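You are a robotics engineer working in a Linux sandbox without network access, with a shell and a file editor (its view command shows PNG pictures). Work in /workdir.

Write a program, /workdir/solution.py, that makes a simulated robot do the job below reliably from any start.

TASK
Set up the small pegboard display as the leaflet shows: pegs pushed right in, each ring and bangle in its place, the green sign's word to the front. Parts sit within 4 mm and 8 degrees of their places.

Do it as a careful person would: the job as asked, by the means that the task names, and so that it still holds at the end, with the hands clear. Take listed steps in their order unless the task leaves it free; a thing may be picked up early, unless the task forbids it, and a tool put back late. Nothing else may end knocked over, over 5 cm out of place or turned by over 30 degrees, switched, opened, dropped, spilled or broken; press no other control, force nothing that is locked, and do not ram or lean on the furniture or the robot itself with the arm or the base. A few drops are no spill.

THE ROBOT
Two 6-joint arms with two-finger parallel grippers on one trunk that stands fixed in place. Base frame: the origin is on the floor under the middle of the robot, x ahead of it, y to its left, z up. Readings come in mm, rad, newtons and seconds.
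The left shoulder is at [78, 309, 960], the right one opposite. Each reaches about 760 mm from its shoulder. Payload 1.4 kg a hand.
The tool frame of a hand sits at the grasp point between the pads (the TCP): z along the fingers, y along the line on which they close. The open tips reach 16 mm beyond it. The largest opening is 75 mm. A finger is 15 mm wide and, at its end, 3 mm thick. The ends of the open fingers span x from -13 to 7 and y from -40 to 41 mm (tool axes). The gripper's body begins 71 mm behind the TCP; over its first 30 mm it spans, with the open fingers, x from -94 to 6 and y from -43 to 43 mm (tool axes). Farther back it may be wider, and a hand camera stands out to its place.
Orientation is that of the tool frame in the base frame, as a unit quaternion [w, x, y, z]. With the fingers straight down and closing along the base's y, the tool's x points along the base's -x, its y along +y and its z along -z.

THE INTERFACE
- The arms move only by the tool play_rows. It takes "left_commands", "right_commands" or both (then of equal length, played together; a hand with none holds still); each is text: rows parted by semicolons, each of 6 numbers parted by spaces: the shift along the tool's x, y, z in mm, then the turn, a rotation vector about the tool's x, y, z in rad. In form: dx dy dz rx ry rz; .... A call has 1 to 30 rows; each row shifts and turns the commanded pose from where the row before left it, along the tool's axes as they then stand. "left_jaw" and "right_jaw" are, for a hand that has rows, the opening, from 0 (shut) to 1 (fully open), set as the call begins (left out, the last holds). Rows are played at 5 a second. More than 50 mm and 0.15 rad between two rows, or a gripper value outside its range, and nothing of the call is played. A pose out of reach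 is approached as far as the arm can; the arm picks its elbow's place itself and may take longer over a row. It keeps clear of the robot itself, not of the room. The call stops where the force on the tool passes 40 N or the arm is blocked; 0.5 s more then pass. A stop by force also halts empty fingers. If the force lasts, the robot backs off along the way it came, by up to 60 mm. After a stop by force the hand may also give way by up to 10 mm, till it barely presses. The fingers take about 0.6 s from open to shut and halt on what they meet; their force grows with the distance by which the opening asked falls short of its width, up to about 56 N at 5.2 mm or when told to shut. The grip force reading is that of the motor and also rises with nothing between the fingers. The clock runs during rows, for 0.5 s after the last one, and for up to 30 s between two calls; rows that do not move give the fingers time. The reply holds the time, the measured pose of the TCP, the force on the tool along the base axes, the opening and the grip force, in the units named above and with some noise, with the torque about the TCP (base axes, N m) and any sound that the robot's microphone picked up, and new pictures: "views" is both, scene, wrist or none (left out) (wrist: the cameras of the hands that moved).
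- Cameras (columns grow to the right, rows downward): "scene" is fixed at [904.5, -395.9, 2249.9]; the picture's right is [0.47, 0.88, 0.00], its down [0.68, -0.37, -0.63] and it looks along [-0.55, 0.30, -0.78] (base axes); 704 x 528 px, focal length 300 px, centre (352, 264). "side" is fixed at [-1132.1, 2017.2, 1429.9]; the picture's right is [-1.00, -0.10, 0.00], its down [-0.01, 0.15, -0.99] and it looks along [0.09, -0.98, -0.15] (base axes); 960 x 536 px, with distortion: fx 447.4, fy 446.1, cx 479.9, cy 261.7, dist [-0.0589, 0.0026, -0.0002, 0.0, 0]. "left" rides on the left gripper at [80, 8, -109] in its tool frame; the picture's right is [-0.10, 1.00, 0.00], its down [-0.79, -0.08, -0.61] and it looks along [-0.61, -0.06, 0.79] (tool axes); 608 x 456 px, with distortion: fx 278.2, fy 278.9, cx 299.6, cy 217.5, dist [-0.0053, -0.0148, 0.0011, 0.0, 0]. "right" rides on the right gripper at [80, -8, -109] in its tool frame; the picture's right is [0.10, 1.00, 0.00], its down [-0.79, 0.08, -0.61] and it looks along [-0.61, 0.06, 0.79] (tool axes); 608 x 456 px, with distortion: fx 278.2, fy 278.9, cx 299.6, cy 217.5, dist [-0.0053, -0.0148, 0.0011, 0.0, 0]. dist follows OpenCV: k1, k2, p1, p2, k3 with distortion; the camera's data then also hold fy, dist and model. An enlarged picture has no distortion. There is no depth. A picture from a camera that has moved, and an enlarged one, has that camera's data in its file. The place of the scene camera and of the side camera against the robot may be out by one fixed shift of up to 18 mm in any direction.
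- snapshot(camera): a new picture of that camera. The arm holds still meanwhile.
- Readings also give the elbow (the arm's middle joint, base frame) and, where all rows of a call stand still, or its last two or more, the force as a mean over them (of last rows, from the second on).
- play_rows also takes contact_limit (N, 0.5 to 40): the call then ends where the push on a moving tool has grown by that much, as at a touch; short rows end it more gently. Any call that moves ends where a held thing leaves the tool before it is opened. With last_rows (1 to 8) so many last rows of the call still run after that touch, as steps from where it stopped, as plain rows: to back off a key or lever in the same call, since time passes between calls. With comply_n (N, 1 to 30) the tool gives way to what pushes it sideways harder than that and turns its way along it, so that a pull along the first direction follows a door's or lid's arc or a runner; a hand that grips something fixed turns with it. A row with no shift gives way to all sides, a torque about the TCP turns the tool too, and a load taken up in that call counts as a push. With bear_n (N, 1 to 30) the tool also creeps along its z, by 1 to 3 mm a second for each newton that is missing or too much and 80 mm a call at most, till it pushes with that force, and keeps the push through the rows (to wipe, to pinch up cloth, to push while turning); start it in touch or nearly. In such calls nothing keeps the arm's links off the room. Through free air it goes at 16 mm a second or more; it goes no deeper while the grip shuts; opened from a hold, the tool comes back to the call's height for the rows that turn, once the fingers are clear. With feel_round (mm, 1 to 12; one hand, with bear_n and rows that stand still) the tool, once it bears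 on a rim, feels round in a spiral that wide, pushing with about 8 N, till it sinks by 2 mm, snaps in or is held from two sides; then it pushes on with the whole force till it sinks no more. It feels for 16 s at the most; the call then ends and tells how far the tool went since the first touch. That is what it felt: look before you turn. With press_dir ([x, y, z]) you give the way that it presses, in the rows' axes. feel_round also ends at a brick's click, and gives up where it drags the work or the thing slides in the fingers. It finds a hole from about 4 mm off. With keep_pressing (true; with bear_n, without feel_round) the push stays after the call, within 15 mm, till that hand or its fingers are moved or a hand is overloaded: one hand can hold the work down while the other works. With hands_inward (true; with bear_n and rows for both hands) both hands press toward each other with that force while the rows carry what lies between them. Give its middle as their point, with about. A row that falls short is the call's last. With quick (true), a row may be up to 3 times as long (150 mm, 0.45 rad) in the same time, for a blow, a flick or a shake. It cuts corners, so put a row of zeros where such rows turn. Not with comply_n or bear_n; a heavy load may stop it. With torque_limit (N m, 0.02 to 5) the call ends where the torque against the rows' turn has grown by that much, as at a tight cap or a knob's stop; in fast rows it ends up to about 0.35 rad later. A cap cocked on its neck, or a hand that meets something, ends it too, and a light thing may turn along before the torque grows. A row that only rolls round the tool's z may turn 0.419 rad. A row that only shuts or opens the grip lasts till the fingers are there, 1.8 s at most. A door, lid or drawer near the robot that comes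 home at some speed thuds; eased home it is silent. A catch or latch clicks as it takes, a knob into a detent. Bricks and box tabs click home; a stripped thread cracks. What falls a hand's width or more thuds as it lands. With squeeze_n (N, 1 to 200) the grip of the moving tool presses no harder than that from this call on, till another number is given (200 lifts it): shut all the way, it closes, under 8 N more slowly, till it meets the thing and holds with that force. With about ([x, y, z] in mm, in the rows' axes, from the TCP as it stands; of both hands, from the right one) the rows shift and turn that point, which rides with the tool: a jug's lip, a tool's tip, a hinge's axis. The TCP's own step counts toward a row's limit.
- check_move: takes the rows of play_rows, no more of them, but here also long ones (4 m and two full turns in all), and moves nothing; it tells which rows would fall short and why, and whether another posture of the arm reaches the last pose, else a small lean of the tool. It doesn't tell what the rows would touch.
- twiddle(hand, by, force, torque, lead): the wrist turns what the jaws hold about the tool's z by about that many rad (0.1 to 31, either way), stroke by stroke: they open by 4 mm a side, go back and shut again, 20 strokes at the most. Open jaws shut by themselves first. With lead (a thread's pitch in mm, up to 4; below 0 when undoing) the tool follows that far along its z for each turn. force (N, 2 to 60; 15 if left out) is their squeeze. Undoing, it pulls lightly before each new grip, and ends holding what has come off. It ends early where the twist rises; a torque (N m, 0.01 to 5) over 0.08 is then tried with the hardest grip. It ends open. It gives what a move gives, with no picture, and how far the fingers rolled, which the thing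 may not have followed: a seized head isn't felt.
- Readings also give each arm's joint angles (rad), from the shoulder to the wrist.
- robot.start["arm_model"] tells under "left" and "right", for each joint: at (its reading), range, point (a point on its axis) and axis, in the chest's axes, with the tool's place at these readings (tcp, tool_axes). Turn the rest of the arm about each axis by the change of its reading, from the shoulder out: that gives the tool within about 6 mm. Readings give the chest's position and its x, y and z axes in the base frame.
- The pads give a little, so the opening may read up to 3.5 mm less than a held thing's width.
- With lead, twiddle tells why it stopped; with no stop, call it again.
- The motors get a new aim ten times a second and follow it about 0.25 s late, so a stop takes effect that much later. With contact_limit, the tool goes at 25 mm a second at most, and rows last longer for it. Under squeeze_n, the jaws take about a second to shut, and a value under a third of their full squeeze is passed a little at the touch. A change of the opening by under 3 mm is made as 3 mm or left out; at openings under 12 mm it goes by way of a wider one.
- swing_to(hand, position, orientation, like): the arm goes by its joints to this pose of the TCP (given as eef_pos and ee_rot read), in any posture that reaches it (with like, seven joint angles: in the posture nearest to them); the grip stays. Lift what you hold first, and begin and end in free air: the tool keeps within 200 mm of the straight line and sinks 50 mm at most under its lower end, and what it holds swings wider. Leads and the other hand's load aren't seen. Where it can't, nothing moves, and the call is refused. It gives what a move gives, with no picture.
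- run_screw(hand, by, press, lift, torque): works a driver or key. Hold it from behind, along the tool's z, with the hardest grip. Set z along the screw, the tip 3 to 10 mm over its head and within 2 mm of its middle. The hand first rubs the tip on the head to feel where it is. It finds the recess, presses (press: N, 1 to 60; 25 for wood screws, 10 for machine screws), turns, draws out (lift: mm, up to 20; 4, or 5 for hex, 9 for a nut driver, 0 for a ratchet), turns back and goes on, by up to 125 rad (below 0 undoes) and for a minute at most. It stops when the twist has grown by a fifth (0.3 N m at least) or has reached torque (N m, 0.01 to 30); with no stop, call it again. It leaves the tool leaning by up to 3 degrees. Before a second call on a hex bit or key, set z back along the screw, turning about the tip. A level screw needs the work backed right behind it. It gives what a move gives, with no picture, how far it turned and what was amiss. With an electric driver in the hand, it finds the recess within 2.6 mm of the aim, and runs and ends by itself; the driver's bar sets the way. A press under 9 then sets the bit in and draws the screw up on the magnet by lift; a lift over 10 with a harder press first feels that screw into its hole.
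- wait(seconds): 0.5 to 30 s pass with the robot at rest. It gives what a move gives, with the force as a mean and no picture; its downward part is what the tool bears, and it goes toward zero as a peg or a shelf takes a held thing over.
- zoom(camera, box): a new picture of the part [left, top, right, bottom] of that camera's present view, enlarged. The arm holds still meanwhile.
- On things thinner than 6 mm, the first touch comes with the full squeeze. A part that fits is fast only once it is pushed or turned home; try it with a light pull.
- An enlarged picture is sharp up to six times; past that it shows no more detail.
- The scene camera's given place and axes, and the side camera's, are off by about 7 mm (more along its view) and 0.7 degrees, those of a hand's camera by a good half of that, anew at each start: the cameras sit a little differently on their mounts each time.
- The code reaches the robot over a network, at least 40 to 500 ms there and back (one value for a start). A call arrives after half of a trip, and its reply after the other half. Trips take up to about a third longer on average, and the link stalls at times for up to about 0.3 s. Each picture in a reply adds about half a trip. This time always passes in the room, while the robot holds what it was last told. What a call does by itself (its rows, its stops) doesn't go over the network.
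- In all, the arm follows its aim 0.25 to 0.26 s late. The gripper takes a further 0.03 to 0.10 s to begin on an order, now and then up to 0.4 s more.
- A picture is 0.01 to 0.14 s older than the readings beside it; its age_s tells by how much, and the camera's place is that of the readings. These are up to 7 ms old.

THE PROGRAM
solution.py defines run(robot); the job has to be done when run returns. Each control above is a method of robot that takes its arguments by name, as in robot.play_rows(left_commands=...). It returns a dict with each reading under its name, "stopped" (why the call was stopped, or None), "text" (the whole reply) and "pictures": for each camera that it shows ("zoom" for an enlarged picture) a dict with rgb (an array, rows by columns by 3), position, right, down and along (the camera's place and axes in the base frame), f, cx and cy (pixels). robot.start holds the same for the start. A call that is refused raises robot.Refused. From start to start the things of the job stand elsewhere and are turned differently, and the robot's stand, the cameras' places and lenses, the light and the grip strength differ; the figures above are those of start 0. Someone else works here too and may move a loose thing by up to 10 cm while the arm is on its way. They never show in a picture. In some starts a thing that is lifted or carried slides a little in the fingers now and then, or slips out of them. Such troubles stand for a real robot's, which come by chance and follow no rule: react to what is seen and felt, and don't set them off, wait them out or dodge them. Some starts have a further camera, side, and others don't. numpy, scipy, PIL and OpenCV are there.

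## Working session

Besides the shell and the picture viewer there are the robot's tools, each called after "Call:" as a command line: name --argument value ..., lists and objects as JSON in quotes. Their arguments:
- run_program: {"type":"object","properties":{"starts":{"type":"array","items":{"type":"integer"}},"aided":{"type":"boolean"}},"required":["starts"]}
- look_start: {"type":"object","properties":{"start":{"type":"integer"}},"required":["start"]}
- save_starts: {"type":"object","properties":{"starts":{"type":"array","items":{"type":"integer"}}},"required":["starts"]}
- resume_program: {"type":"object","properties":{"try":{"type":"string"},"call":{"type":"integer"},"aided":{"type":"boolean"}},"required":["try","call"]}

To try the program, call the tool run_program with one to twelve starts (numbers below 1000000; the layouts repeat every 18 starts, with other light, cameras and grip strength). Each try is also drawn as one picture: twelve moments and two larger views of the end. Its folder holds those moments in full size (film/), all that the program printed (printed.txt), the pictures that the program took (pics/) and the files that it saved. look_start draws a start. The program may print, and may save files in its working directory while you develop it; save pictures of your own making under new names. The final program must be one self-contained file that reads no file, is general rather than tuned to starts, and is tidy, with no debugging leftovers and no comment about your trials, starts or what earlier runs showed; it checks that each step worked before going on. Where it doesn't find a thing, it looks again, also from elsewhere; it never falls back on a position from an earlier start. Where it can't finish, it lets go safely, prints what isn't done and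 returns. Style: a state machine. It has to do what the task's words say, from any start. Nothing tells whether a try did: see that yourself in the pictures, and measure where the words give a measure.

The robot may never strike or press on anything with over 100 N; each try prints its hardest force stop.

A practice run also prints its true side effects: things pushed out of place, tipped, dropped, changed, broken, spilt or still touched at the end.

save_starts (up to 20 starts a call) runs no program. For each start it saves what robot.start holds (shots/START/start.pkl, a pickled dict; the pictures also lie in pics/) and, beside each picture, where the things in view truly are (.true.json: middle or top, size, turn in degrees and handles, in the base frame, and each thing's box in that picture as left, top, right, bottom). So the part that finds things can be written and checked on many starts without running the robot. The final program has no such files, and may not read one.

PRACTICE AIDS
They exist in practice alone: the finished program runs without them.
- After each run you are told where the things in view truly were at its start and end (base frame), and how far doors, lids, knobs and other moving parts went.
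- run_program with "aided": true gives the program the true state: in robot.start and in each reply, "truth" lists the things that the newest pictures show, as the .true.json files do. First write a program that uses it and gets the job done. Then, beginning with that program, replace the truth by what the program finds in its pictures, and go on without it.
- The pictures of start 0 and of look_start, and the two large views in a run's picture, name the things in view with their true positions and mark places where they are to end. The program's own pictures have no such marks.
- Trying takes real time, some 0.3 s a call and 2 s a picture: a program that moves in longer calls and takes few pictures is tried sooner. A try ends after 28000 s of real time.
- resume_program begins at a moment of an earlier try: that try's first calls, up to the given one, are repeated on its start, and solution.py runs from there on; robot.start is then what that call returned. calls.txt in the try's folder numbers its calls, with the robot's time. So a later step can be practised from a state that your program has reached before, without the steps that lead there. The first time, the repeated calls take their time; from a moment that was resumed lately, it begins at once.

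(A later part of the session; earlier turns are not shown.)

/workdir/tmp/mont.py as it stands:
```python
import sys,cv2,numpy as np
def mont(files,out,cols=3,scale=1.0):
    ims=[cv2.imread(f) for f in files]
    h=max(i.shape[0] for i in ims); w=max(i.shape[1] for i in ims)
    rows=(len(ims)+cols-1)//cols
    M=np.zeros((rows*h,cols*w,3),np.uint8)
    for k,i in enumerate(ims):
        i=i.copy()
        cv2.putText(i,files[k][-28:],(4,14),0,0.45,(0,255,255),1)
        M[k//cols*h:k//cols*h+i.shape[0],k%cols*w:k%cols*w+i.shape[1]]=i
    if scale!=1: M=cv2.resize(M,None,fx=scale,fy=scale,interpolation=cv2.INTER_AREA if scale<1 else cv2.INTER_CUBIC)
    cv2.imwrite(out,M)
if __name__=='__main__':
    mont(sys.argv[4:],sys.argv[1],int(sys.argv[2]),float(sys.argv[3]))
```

View /workdir/tmp/m.png

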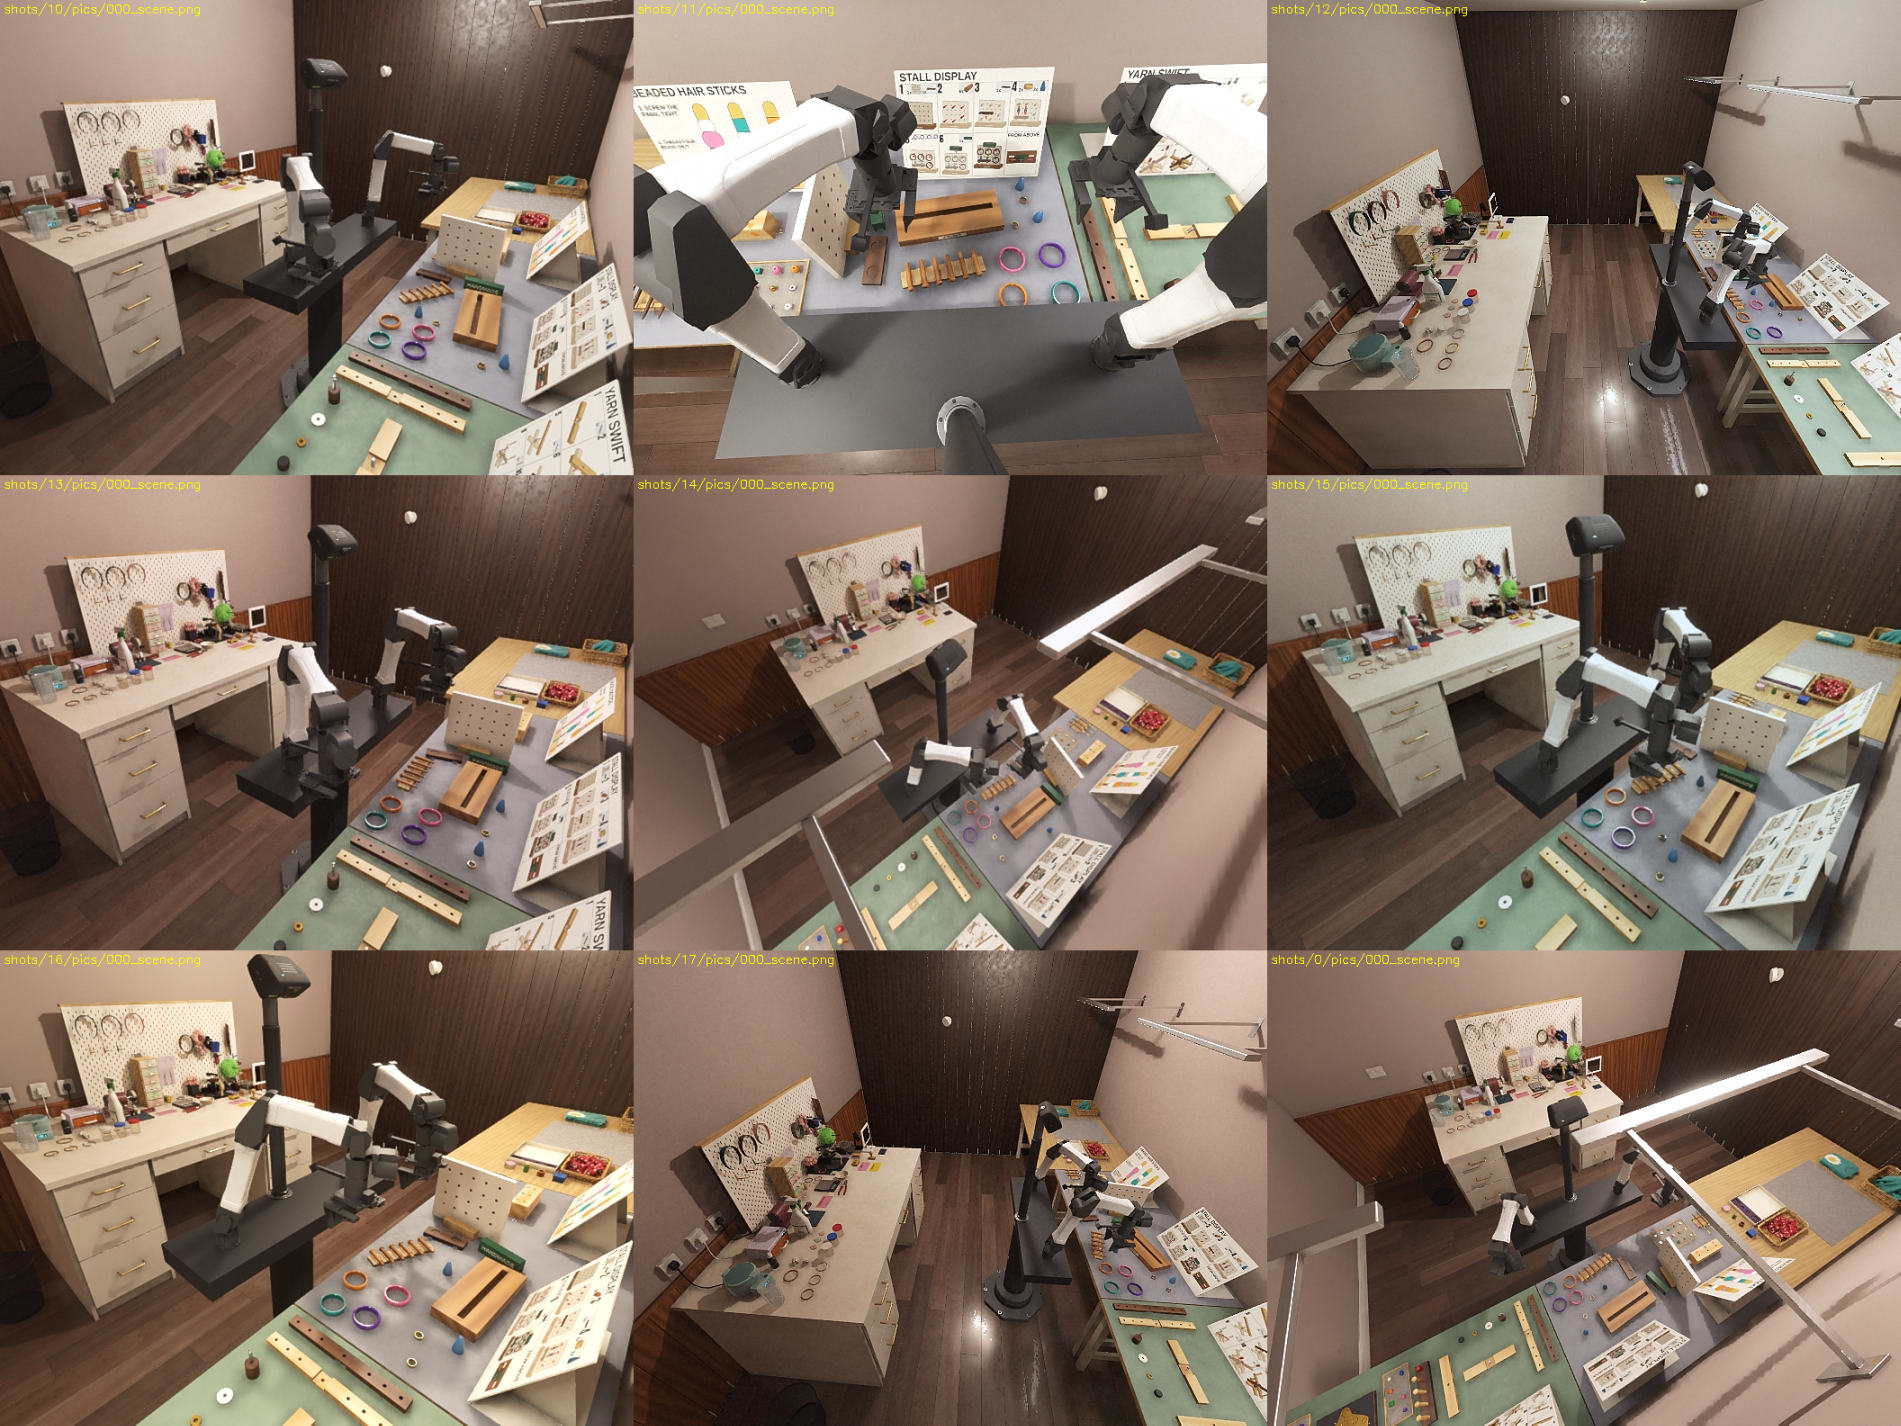

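Call:
run_program --starts '[8]' --aided true

```text
start 8: the program ran to its end; ended at 4 s after 8 calls; force stops 0; side effects: none; picture: runs/003_start8/film.png
truly, at the start (base frame, mm): display foot middle [494.0, 85.0, 757.0], turned -93.0 degrees; small pegboard middle [355.0, 362.0, 866.0], turned -5.0 degrees; display peg middle [305.0, 160.0, 759.0], turned -72.0 degrees; display peg middle [317.0, 124.0, 759.0], turned -72.0 degrees; display peg middle [329.0, 90.0, 759.0], turned -72.0 degrees; display peg middle [340.0, 55.0, 759.0], turned -72.0 degrees; display peg middle [351.0, 21.0, 759.0], turned -72.0 degrees; display peg middle [363.0, -13.0, 759.0], turned -72.0 degrees; ring shelf middle [312.0, 242.0, 748.0], turned -12.0 degrees; ring cone middle [610.0, 55.0, 764.0], turned -52.0 degrees; wide band ring middle [570.0, -138.0, 744.0], turned -96.0 degrees; ring cone middle [594.0, -12.0, 764.0], turned -1.0 degrees; wide band ring middle [482.0, -111.0, 744.0], turned 74.0 degrees; resin bangle middle [360.0, -230.0, 748.0], turned -83.0 degrees; resin bangle middle [264.0, -113.0, 748.0], turned -82.0 degrees; resin bangle middle [243.0, -214.0, 748.0], turned -97.0 degrees
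truly, at the end (base frame, mm): display foot middle [494.0, 85.0, 757.0], turned -93.0 degrees; small pegboard middle [355.0, 362.0, 866.0], turned -5.0 degrees; display peg middle [305.0, 160.0, 759.0], turned -72.0 degrees; display peg middle [317.0, 124.0, 759.0], turned -72.0 degrees; display peg middle [329.0, 90.0, 759.0], turned -72.0 degrees; display peg middle [340.0, 55.0, 759.0], turned -72.0 degrees; display peg middle [351.0, 21.0, 759.0], turned -72.0 degrees; display peg middle [363.0, -13.0, 759.0], turned -72.0 degrees; ring shelf middle [312.0, 242.0, 748.0], turned -12.0 degrees; ring cone middle [610.0, 55.0, 764.0], turned -52.0 degrees; wide band ring middle [570.0, -138.0, 744.0], turned -96.0 degrees; ring cone middle [594.0, -12.0, 764.0], turned -1.0 degrees; wide band ring middle [482.0, -111.0, 744.0], turned 74.0 degrees; resin bangle middle [360.0, -230.0, 748.0], turned -83.0 degrees; resin bangle middle [264.0, -113.0, 748.0], turned -82.0 degrees; resin bangle middle [243.0, -214.0, 748.0], turned -97.0 degrees
```

```bash
cd /workdir; p=runs/003_start8/pics; python3 tmp/mont.py tmp/m.png 2 1.3 $p/002_zoom.png $p/003_zoom.png $p/004_zoom.png $p/005_zoom.png;  python3 tmp/mont.py tmp/m2.png 2 1.3 $p/001_zoom.png $p/006_zoom.png $p/007_zoom.png $p/008_zoom.png
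```

```text
(no output)
```

View /workdir/tmp/m.png

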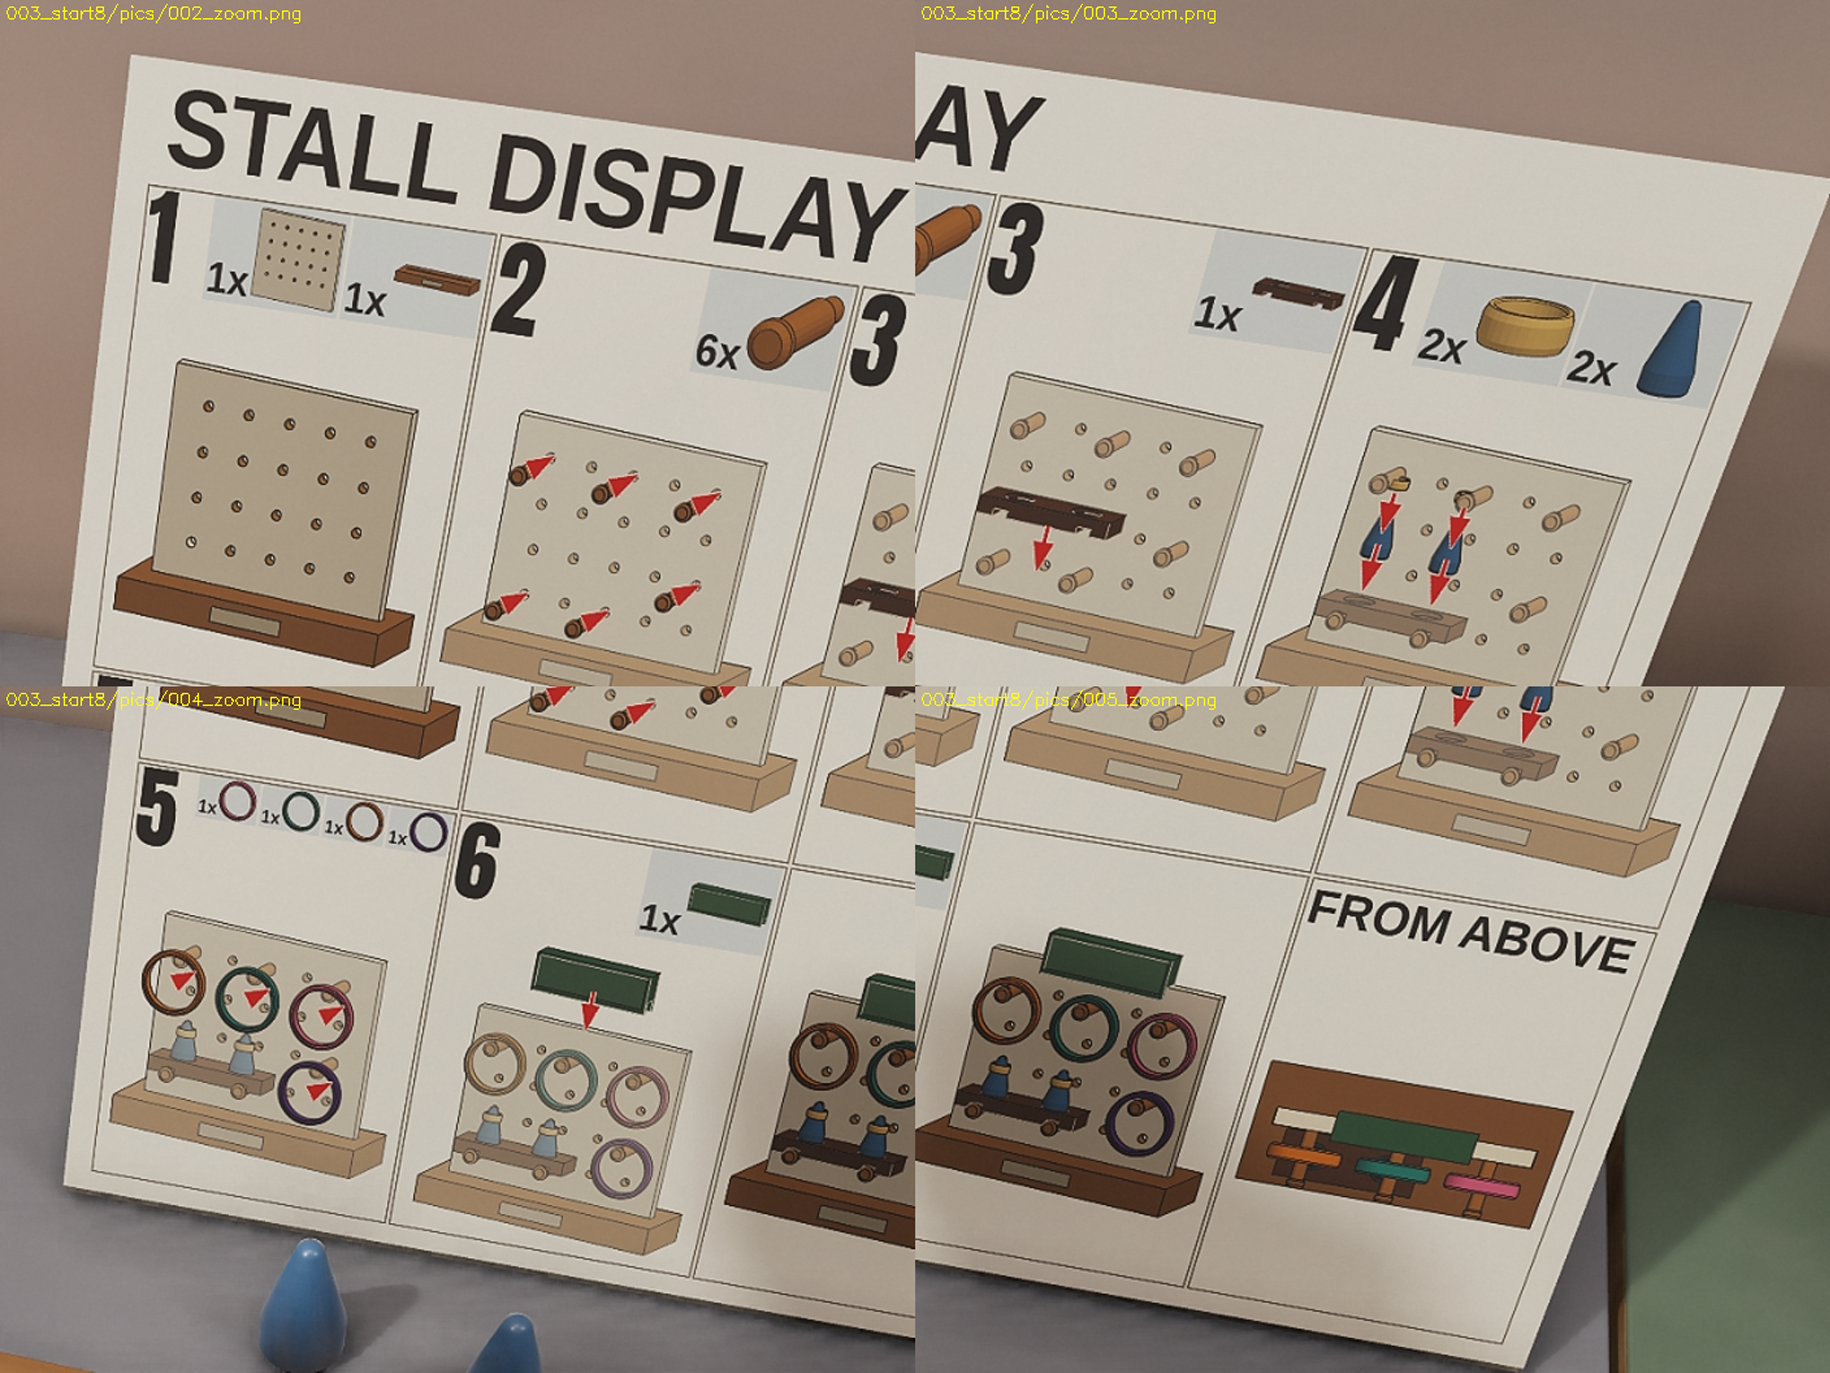

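View /workdir/tmp/m2.png

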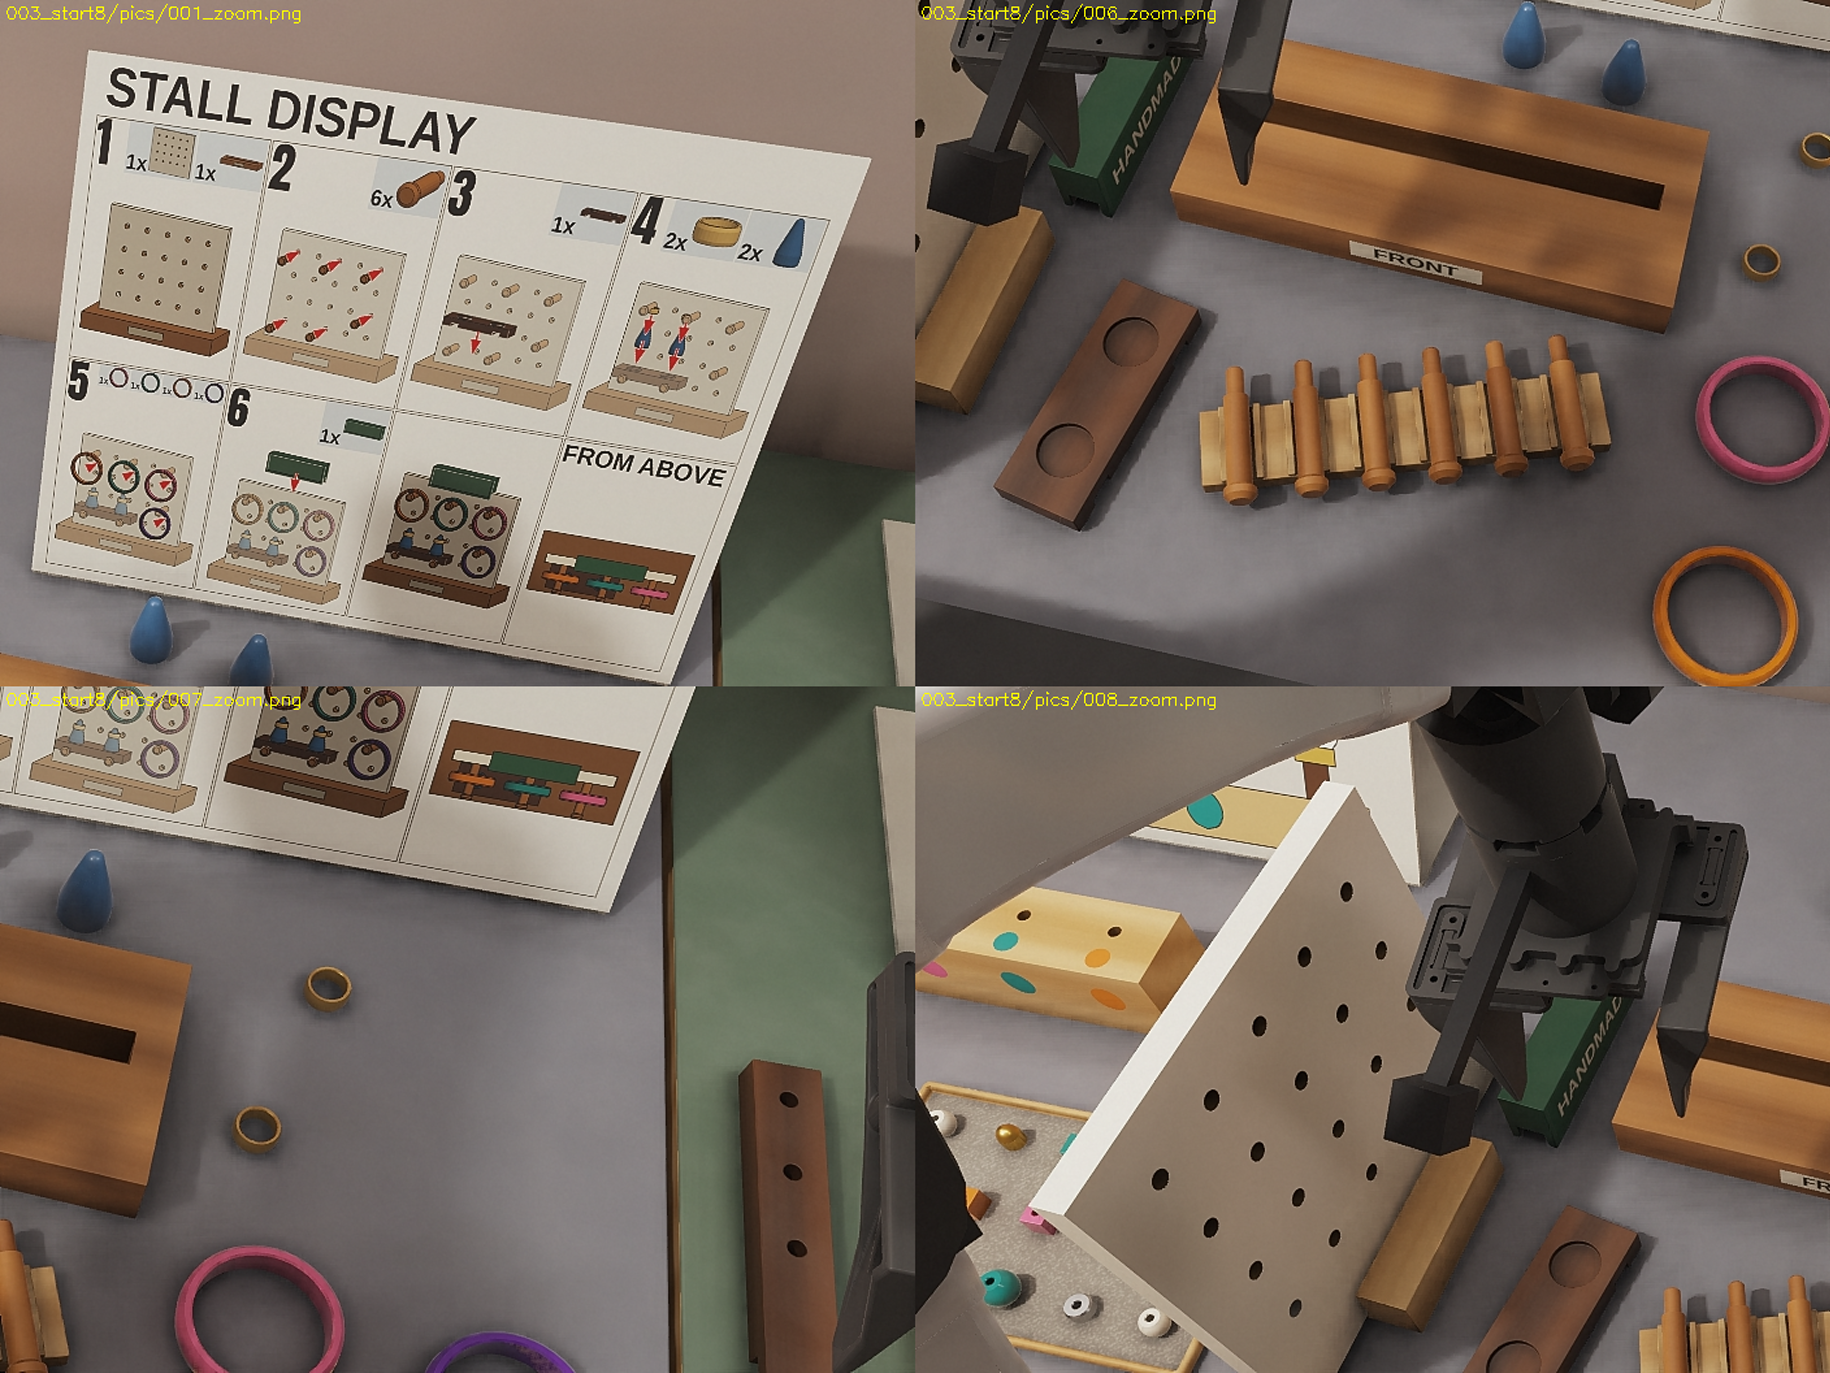

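View /workdir/runs/003_start8/film.png

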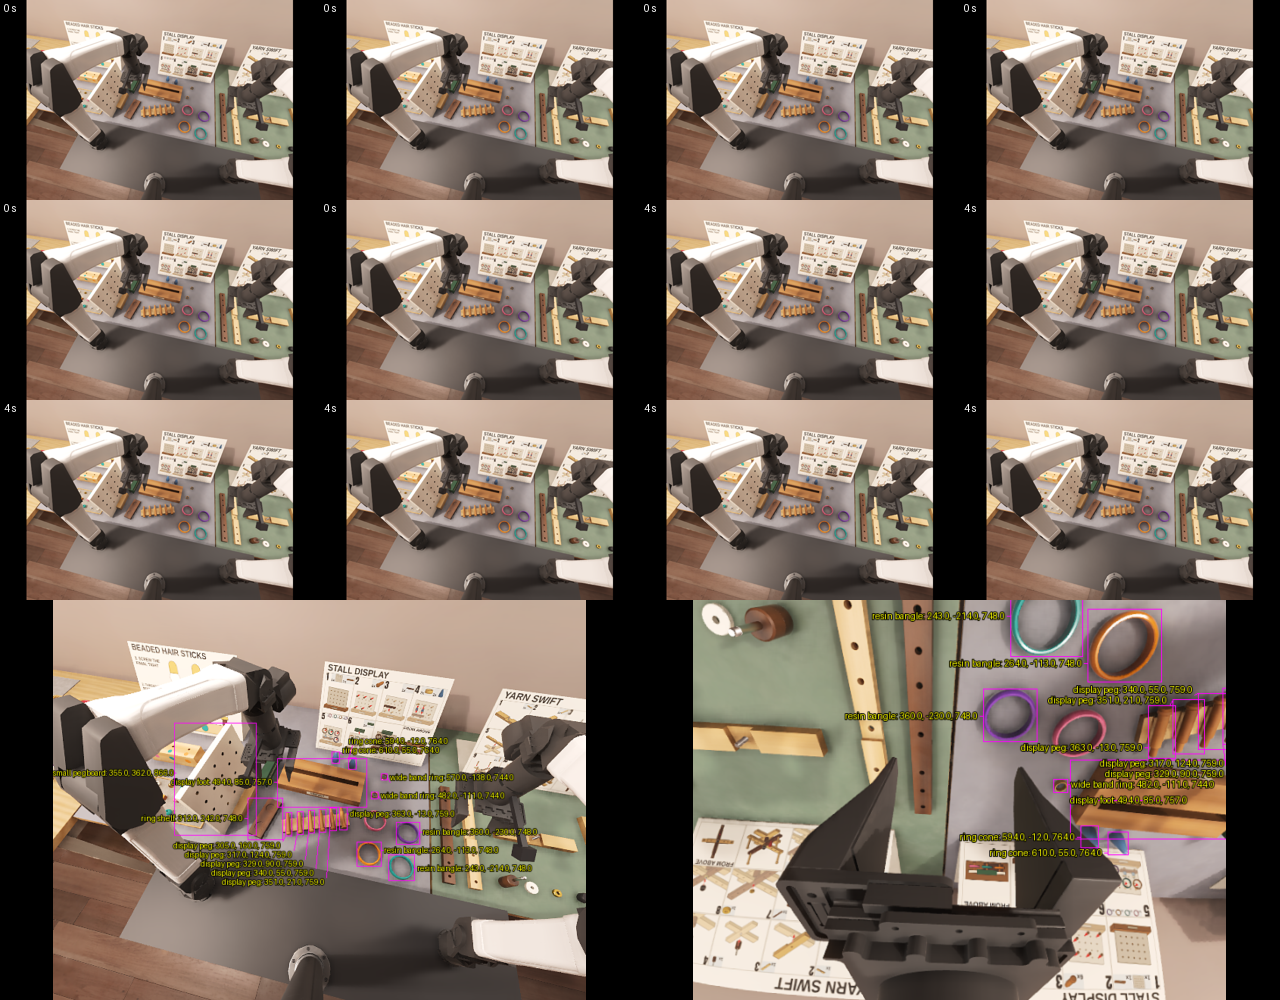

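```bash
cd /workdir; which gcc g++ cc clang; python3 -c "
import pkgutil; print([m.name for m in pkgutil.iter_modules() if 'site-packages' in str(m.module_finder) or 'dist-packages' in str(m.module_finder)])"; cat runs/003_start8/calls.txt; mkdir -p dev
cat > solution.py <<'E'
import numpy as np, os, sys
def run(robot):
    print(os.getcwd(), os.path.exists('/workdir/dev'), sys.version)
    tr={t['name']:t for t in robot.start['truth']} if isinstance(robot.start['truth'],list) else None
    print(type(robot.start['truth']), str(robot.start['truth'])[:300])
    foot=np.array(tr['display foot']['centre'])
    for cam in ['scene','side']:
        p=robot.start['pictures'][cam]
        for P,half in ((foot+[0,0,0],220),(np.array([foot[0]+200,foot[1]-120,850]),260)):
            d=P-p['position']; z=d@p['along']
            u=p['cx']+p['f']*(d@p['right'])/z; v=p['cy']+p['f']*(d@p['down'])/z
            h=half*p['f']/z
            try:
                robot.zoom(camera=cam,box=[int(u-h),int(v-h*.75),int(u+h),int(v+h*.75)])
            except robot.Refused as e: print(e)
E
```

```text
['OpenGL', 'PIL', 'absl', 'etils', 'fsspec', 'glfw', 'importlib_resources', 'mujoco', 'numpy', 'scipy', 'typing_extensions', 'zipp']
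1 0.2 s zoom
2 0.7 s zoom
3 1.1 s zoom
4 1.6 s zoom
5 2.0 s zoom
6 2.4 s zoom
7 2.8 s zoom
8 3.2 s zoomwhich: no gcc in (/usr/local/sbin:/usr/local/bin:/usr/sbin:/usr/bin:/sbin:/bin)
which: no g++ in (/usr/local/sbin:/usr/local/bin:/usr/sbin:/usr/bin:/sbin:/bin)
which: no cc in (/usr/local/sbin:/usr/local/bin:/usr/sbin:/usr/bin:/sbin:/bin)
which: no clang in (/usr/local/sbin:/usr/local/bin:/usr/sbin:/usr/bin:/sbin:/bin)
```

Call:
run_program --starts '[10,12,11,16,28,4]' --aided true

```text
start 10: the program ran to its end; ended at 1 s after 4 calls; force stops 0; side effects: none; picture: runs/004_start10/film.png
truly, at the start (base frame, mm): display foot middle [660.0, -60.0, 757.0], turned 95.0 degrees; small pegboard middle [541.0, 263.0, 865.0], turned -12.0 degrees; display peg middle [519.0, 76.0, 759.0], turned -127.0 degrees; display peg middle [496.0, 45.0, 759.0], turned -127.0 degrees; display peg middle [474.0, 16.0, 759.0], turned -127.0 degrees; display peg middle [453.0, -13.0, 759.0], turned -127.0 degrees; display peg middle [431.0, -42.0, 759.0], turned -127.0 degrees; display peg middle [410.0, -70.0, 759.0], turned -127.0 degrees; ring shelf middle [440.0, 164.0, 748.0], turned -3.0 degrees; ring cone middle [765.0, -251.0, 764.0], turned 91.0 degrees; wide band ring middle [545.0, -156.0, 744.0], turned -100.0 degrees; ring cone middle [478.0, -143.0, 764.0], turned -27.0 degrees; wide band ring middle [711.0, -288.0, 744.0], turned 58.0 degrees; resin bangle middle [528.0, -333.0, 748.0], turned -94.0 degrees; resin bangle middle [410.0, -238.0, 748.0], turned -109.0 degrees; resin bangle middle [419.0, -344.0, 748.0], turned -85.0 degrees
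truly, at the end (base frame, mm): display foot middle [660.0, -60.0, 757.0], turned 95.0 degrees; small pegboard middle [541.0, 263.0, 865.0], turned -12.0 degrees; display peg middle [519.0, 76.0, 759.0], turned -127.0 degrees; display peg middle [496.0, 45.0, 759.0], turned -127.0 degrees; display peg middle [474.0, 16.0, 759.0], turned -127.0 degrees; display peg middle [453.0, -13.0, 759.0], turned -127.0 degrees; display peg middle [431.0, -42.0, 759.0], turned -127.0 degrees; display peg middle [410.0, -70.0, 759.0], turned -127.0 degrees; ring shelf middle [440.0, 164.0, 748.0], turned -3.0 degrees; ring cone middle [765.0, -251.0, 764.0], turned 91.0 degrees; wide band ring middle [545.0, -156.0, 744.0], turned -100.0 degrees; ring cone middle [478.0, -143.0, 764.0], turned -27.0 degrees; wide band ring middle [711.0, -288.0, 744.0], turned 58.0 degrees; resin bangle middle [528.0, -333.0, 748.0], turned -94.0 degrees; resin bangle middle [410.0, -238.0, 748.0], turned -109.0 degrees; resin bangle middle [419.0, -344.0, 748.0], turned -85.0 degrees
/workdir/runs/004_start10 True 3.13.15 (main, Aug  5 2026, 12:25:43) [GCC 15.3.0]
<class 'list'> [{'name': 'display foot', 'centre': [660.0, -60.0, 757.0], 'size': [300.0, 125.0, 34.0], 'yaw': 95.0, 'tilt': 0, 'foot_top_z': [740.0, 774.0]}, {'name': 'small pegboard', 'centre': [541.0, 263.0, 865.0], 'size': [260.0, 18.0, 235.0], 'yaw': -12.0, 'tilt': 0, 'foot_top_z': [748.0, 983.0]}, {'name': '
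713 is not a number from 0 to 704

start 12: the program ran to its end; ended at 1 s after 4 calls; force stops 0; side effects: none; picture: runs/004_start12/film.png
truly, at the start (base frame, mm): display foot middle [670.0, 26.0, 757.0], turned 89.0 degrees; small pegboard middle [516.0, 324.0, 865.0], turned -8.0 degrees; display peg middle [347.0, 87.0, 759.0], turned -84.0 degrees; display peg middle [351.0, 49.0, 759.0], turned -84.0 degrees; display peg middle [355.0, 14.0, 759.0], turned -84.0 degrees; display peg middle [358.0, -22.0, 759.0], turned -84.0 degrees; display peg middle [362.0, -58.0, 759.0], turned -84.0 degrees; display peg middle [365.0, -94.0, 759.0], turned -84.0 degrees; ring shelf middle [325.0, 212.0, 748.0], turned -88.0 degrees; ring cone middle [567.0, -84.0, 764.0], turned -142.0 degrees; wide band ring middle [575.0, -160.0, 744.0], turned -100.0 degrees; ring cone middle [507.0, 18.0, 764.0], turned 157.0 degrees; wide band ring middle [664.0, -198.0, 744.0], turned -122.0 degrees; resin bangle middle [465.0, -290.0, 748.0], turned -90.0 degrees; resin bangle middle [346.0, -184.0, 748.0], turned -96.0 degrees; resin bangle middle [350.0, -294.0, 748.0], turned -86.0 degrees
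truly, at the end (base frame, mm): display foot middle [670.0, 26.0, 757.0], turned 89.0 degrees; small pegboard middle [516.0, 324.0, 865.0], turned -8.0 degrees; display peg middle [347.0, 87.0, 759.0], turned -84.0 degrees; display peg middle [351.0, 49.0, 759.0], turned -84.0 degrees; display peg middle [355.0, 14.0, 759.0], turned -84.0 degrees; display peg middle [358.0, -22.0, 759.0], turned -84.0 degrees; display peg middle [362.0, -58.0, 759.0], turned -84.0 degrees; display peg middle [365.0, -94.0, 759.0], turned -84.0 degrees; ring shelf middle [325.0, 212.0, 748.0], turned -88.0 degrees; ring cone middle [567.0, -84.0, 764.0], turned -142.0 degrees; wide band ring middle [575.0, -160.0, 744.0], turned -100.0 degrees; ring cone middle [507.0, 18.0, 764.0], turned 157.0 degrees; wide band ring middle [664.0, -198.0, 744.0], turned -122.0 degrees; resin bangle middle [465.0, -290.0, 748.0], turned -90.0 degrees; resin bangle middle [346.0, -184.0, 748.0], turned -96.0 degrees; resin bangle middle [350.0, -294.0, 748.0], turned -86.0 degrees
/workdir/runs/004_start12 True 3.13.15 (main, Aug  5 2026, 12:25:43) [GCC 15.3.0]
<class 'list'> [{'name': 'display foot', 'centre': [670.0, 26.0, 757.0], 'size': [300.0, 125.0, 34.0], 'yaw': 89.0, 'tilt': 0, 'foot_top_z': [740.0, 774.0]}, {'name': 'small pegboard', 'centre': [516.0, 324.0, 865.0], 'size': [260.0, 18.0, 235.0], 'yaw': -8.0, 'tilt': 0, 'foot_top_z': [748.0, 983.0]}, {'name': 'di

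start 11: the program ran to its end; ended at 1 s after 4 calls; force stops 0; side effects: none; picture: runs/004_start11/film.png
truly, at the start (base frame, mm): display foot middle [450.0, 3.0, 757.0], turned -82.0 degrees; small pegboard middle [411.0, 299.0, 865.0], turned -1.0 degrees; display peg middle [274.0, 115.0, 759.0], turned -80.0 degrees; display peg middle [281.0, 77.0, 759.0], turned -80.0 degrees; display peg middle [287.0, 42.0, 759.0], turned -80.0 degrees; display peg middle [293.0, 6.0, 759.0], turned -80.0 degrees; display peg middle [299.0, -29.0, 759.0], turned -80.0 degrees; display peg middle [305.0, -65.0, 759.0], turned -80.0 degrees; ring shelf middle [329.0, 209.0, 748.0], turned 176.0 degrees; ring cone middle [557.0, -225.0, 764.0], turned -105.0 degrees; wide band ring middle [506.0, -228.0, 744.0], turned -66.0 degrees; ring cone middle [440.0, -259.0, 764.0], turned -94.0 degrees; wide band ring middle [421.0, -189.0, 744.0], turned -80.0 degrees; resin bangle middle [321.0, -277.0, 748.0], turned -101.0 degrees; resin bangle middle [210.0, -152.0, 748.0], turned -103.0 degrees; resin bangle middle [209.0, -289.0, 748.0], turned -86.0 degrees
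truly, at the end (base frame, mm): display foot middle [450.0, 3.0, 757.0], turned -82.0 degrees; small pegboard middle [411.0, 299.0, 865.0], turned -1.0 degrees; display peg middle [274.0, 115.0, 759.0], turned -80.0 degrees; display peg middle [281.0, 77.0, 759.0], turned -80.0 degrees; display peg middle [287.0, 42.0, 759.0], turned -80.0 degrees; display peg middle [293.0, 6.0, 759.0], turned -80.0 degrees; display peg middle [299.0, -29.0, 759.0], turned -80.0 degrees; display peg middle [305.0, -65.0, 759.0], turned -80.0 degrees; ring shelf middle [329.0, 209.0, 748.0], turned 176.0 degrees; ring cone middle [557.0, -225.0, 764.0], turned -105.0 degrees; wide band ring middle [506.0, -228.0, 744.0], turned -66.0 degrees; ring cone middle [440.0, -259.0, 764.0], turned -94.0 degrees; wide band ring middle [421.0, -189.0, 744.0], turned -80.0 degrees; resin bangle middle [321.0, -277.0, 748.0], turned -101.0 degrees; resin bangle middle [210.0, -152.0, 748.0], turned -103.0 degrees; resin bangle middle [209.0, -289.0, 748.0], turned -86.0 degrees
/workdir/runs/004_start11 True 3.13.15 (main, Aug  5 2026, 12:25:43) [GCC 15.3.0]
<class 'list'> [{'name': 'display foot', 'centre': [450.0, 3.0, 757.0], 'size': [300.0, 125.0, 34.0], 'yaw': -82.0, 'tilt': 0, 'foot_top_z': [740.0, 774.0]}, {'name': 'small pegboard', 'centre': [411.0, 299.0, 865.0], 'size': [260.0, 18.0, 235.0], 'yaw': -1.0, 'tilt': 0, 'foot_top_z': [748.0, 983.0]}, {'name': 'di
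548 is not a number from 0 to 536

start 16: the program ran to its end; ended at 2 s after 4 calls; force stops 0; side effects: none; picture: runs/004_start16/film.png
truly, at the start (base frame, mm): display foot middle [652.0, 99.0, 757.0], turned -95.0 degrees; small pegboard middle [476.0, 404.0, 865.0], turned -8.0 degrees; display peg middle [431.0, 205.0, 759.0], turned -116.0 degrees; display peg middle [414.0, 171.0, 759.0], turned -116.0 degrees; display peg middle [398.0, 138.0, 759.0], turned -116.0 degrees; display peg middle [382.0, 106.0, 759.0], turned -116.0 degrees; display peg middle [366.0, 74.0, 759.0], turned -116.0 degrees; display peg middle [350.0, 42.0, 759.0], turned -116.0 degrees; ring shelf middle [455.0, 299.0, 748.0], turned 2.0 degrees; ring cone middle [538.0, 141.0, 764.0], turned 85.0 degrees; wide band ring middle [591.0, -129.0, 744.0], turned -6.0 degrees; ring cone middle [679.0, -101.0, 764.0], turned -72.0 degrees; wide band ring middle [617.0, -209.0, 744.0], turned -73.0 degrees; resin bangle middle [462.0, -171.0, 748.0], turned -90.0 degrees; resin bangle middle [356.0, -77.0, 748.0], turned -70.0 degrees; resin bangle middle [368.0, -195.0, 748.0], turned -97.0 degrees
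truly, at the end (base frame, mm): display foot middle [652.0, 99.0, 757.0], turned -95.0 degrees; small pegboard middle [476.0, 404.0, 865.0], turned -8.0 degrees; display peg middle [431.0, 205.0, 759.0], turned -116.0 degrees; display peg middle [414.0, 171.0, 759.0], turned -116.0 degrees; display peg middle [398.0, 138.0, 759.0], turned -116.0 degrees; display peg middle [382.0, 106.0, 759.0], turned -116.0 degrees; display peg middle [366.0, 74.0, 759.0], turned -116.0 degrees; display peg middle [350.0, 42.0, 759.0], turned -116.0 degrees; ring shelf middle [455.0, 299.0, 748.0], turned 2.0 degrees; ring cone middle [538.0, 141.0, 764.0], turned 85.0 degrees; wide band ring middle [591.0, -129.0, 744.0], turned -6.0 degrees; ring cone middle [679.0, -101.0, 764.0], turned -72.0 degrees; wide band ring middle [617.0, -209.0, 744.0], turned -73.0 degrees; resin bangle middle [462.0, -171.0, 748.0], turned -90.0 degrees; resin bangle middle [356.0, -77.0, 748.0], turned -70.0 degrees; resin bangle middle [368.0, -195.0, 748.0], turned -97.0 degrees
/workdir/runs/004_start16 True 3.13.15 (main, Aug  5 2026, 12:25:43) [GCC 15.3.0]
<class 'list'> [{'name': 'display foot', 'centre': [652.0, 99.0, 757.0], 'size': [300.0, 125.0, 34.0], 'yaw': -95.0, 'tilt': 0, 'foot_top_z': [740.0, 774.0]}, {'name': 'small pegboard', 'centre': [476.0, 404.0, 865.0], 'size': [260.0, 18.0, 235.0], 'yaw': -8.0, 'tilt': 0, 'foot_top_z': [748.0, 983.0]}, {'name': 'd
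754 is not a number from 0 to 704

start 28: the program ran to its end; ended at 0 s after 4 calls; force stops 0; side effects: none; picture: runs/004_start28/film.png
truly, at the start (base frame, mm): display foot middle [660.0, -60.0, 757.0], turned 95.0 degrees; small pegboard middle [541.0, 263.0, 865.0], turned -12.0 degrees; display peg middle [519.0, 76.0, 759.0], turned -127.0 degrees; display peg middle [496.0, 45.0, 759.0], turned -127.0 degrees; display peg middle [474.0, 16.0, 759.0], turned -127.0 degrees; display peg middle [453.0, -13.0, 759.0], turned -127.0 degrees; display peg middle [431.0, -42.0, 759.0], turned -127.0 degrees; display peg middle [410.0, -70.0, 759.0], turned -127.0 degrees; ring shelf middle [440.0, 164.0, 748.0], turned -3.0 degrees; ring cone middle [765.0, -251.0, 764.0], turned 91.0 degrees; wide band ring middle [545.0, -156.0, 744.0], turned -100.0 degrees; ring cone middle [478.0, -143.0, 764.0], turned -27.0 degrees; wide band ring middle [711.0, -288.0, 744.0], turned 58.0 degrees; resin bangle middle [528.0, -333.0, 748.0], turned -94.0 degrees; resin bangle middle [410.0, -238.0, 748.0], turned -109.0 degrees; resin bangle middle [419.0, -344.0, 748.0], turned -85.0 degrees
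truly, at the end (base frame, mm): display foot middle [660.0, -60.0, 757.0], turned 95.0 degrees; small pegboard middle [541.0, 263.0, 865.0], turned -12.0 degrees; display peg middle [519.0, 76.0, 759.0], turned -127.0 degrees; display peg middle [496.0, 45.0, 759.0], turned -127.0 degrees; display peg middle [474.0, 16.0, 759.0], turned -127.0 degrees; display peg middle [453.0, -13.0, 759.0], turned -127.0 degrees; display peg middle [431.0, -42.0, 759.0], turned -127.0 degrees; display peg middle [410.0, -70.0, 759.0], turned -127.0 degrees; ring shelf middle [440.0, 164.0, 748.0], turned -3.0 degrees; ring cone middle [765.0, -251.0, 764.0], turned 91.0 degrees; wide band ring middle [545.0, -156.0, 744.0], turned -100.0 degrees; ring cone middle [478.0, -143.0, 764.0], turned -27.0 degrees; wide band ring middle [711.0, -288.0, 744.0], turned 58.0 degrees; resin bangle middle [528.0, -333.0, 748.0], turned -94.0 degrees; resin bangle middle [410.0, -238.0, 748.0], turned -109.0 degrees; resin bangle middle [419.0, -344.0, 748.0], turned -85.0 degrees
/workdir/runs/004_start28 True 3.13.15 (main, Aug  5 2026, 12:25:43) [GCC 15.3.0]
<class 'list'> [{'name': 'display foot', 'centre': [660.0, -60.0, 757.0], 'size': [300.0, 125.0, 34.0], 'yaw': 95.0, 'tilt': 0, 'foot_top_z': [740.0, 774.0]}, {'name': 'small pegboard', 'centre': [541.0, 263.0, 865.0], 'size': [260.0, 18.0, 235.0], 'yaw': -12.0, 'tilt': 0, 'foot_top_z': [748.0, 983.0]}, {'name': '

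start 4: the program ran to its end; ended at 1 s after 4 calls; force stops 0; side effects: none; picture: runs/004_start4/film.png
truly, at the start (base frame, mm): display foot middle [600.0, -35.0, 757.0], turned -83.0 degrees; small pegboard middle [452.0, 271.0, 865.0], turned -11.0 degrees; display peg middle [377.0, 47.0, 759.0], turned -88.0 degrees; display peg middle [378.0, 8.0, 759.0], turned -88.0 degrees; display peg middle [380.0, -28.0, 759.0], turned -88.0 degrees; display peg middle [381.0, -64.0, 759.0], turned -88.0 degrees; display peg middle [382.0, -100.0, 759.0], turned -88.0 degrees; display peg middle [383.0, -135.0, 759.0], turned -88.0 degrees; ring shelf middle [418.0, 152.0, 748.0], turned 6.0 degrees; ring cone middle [481.0, -88.0, 764.0], turned -9.0 degrees; wide band ring middle [645.0, -292.0, 744.0], turned 11.0 degrees; ring cone middle [695.0, -366.0, 764.0], turned -174.0 degrees; wide band ring middle [593.0, -298.0, 744.0], turned -61.0 degrees; resin bangle middle [472.0, -347.0, 748.0], turned -92.0 degrees; resin bangle middle [354.0, -234.0, 748.0], turned 103.0 degrees; resin bangle middle [360.0, -340.0, 748.0], turned -90.0 degrees
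truly, at the end (base frame, mm): display foot middle [600.0, -35.0, 757.0], turned -83.0 degrees; small pegboard middle [452.0, 271.0, 865.0], turned -11.0 degrees; display peg middle [377.0, 47.0, 759.0], turned -88.0 degrees; display peg middle [378.0, 8.0, 759.0], turned -88.0 degrees; display peg middle [380.0, -28.0, 759.0], turned -88.0 degrees; display peg middle [381.0, -64.0, 759.0], turned -88.0 degrees; display peg middle [382.0, -100.0, 759.0], turned -88.0 degrees; display peg middle [383.0, -135.0, 759.0], turned -88.0 degrees; ring shelf middle [418.0, 152.0, 748.0], turned 6.0 degrees; ring cone middle [481.0, -88.0, 764.0], turned -9.0 degrees; wide band ring middle [645.0, -292.0, 744.0], turned 11.0 degrees; ring cone middle [695.0, -366.0, 764.0], turned -174.0 degrees; wide band ring middle [593.0, -298.0, 744.0], turned -61.0 degrees; resin bangle middle [472.0, -347.0, 748.0], turned -92.0 degrees; resin bangle middle [354.0, -234.0, 748.0], turned 103.0 degrees; resin bangle middle [360.0, -340.0, 748.0], turned -90.0 degrees
/workdir/runs/004_start4 True 3.13.15 (main, Aug  5 2026, 12:25:43) [GCC 15.3.0]
<class 'list'> [{'name': 'display foot', 'centre': [600.0, -35.0, 757.0], 'size': [300.0, 125.0, 34.0], 'yaw': -83.0, 'tilt': 0, 'foot_top_z': [740.0, 774.0]}, {'name': 'small pegboard', 'centre': [452.0, 271.0, 865.0], 'size': [260.0, 18.0, 235.0], 'yaw': -11.0, 'tilt': 0, 'foot_top_z': [748.0, 983.0]}, {'name':
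```

```bash
cd /workdir; ls runs/004_*/pics | grep zoom.png | head -30; python3 tmp/mont.py tmp/m.png 3 0.9 runs/004_start{10,12,11,16,4}/pics/00[1]_zoom.png runs/004_start{12,11,4}/pics/002_zoom.png runs/004_start12/pics/003_zoom.png
```

```text
001_zoom.png
002_zoom.png
003_zoom.png
001_zoom.png
002_zoom.png
003_zoom.png
001_zoom.png
002_zoom.png
003_zoom.png
004_zoom.png
001_zoom.png
002_zoom.png
003_zoom.png
001_zoom.png
002_zoom.png
003_zoom.png
004_zoom.png
001_zoom.png
002_zoom.png
003_zoom.png
004_zoom.png
```

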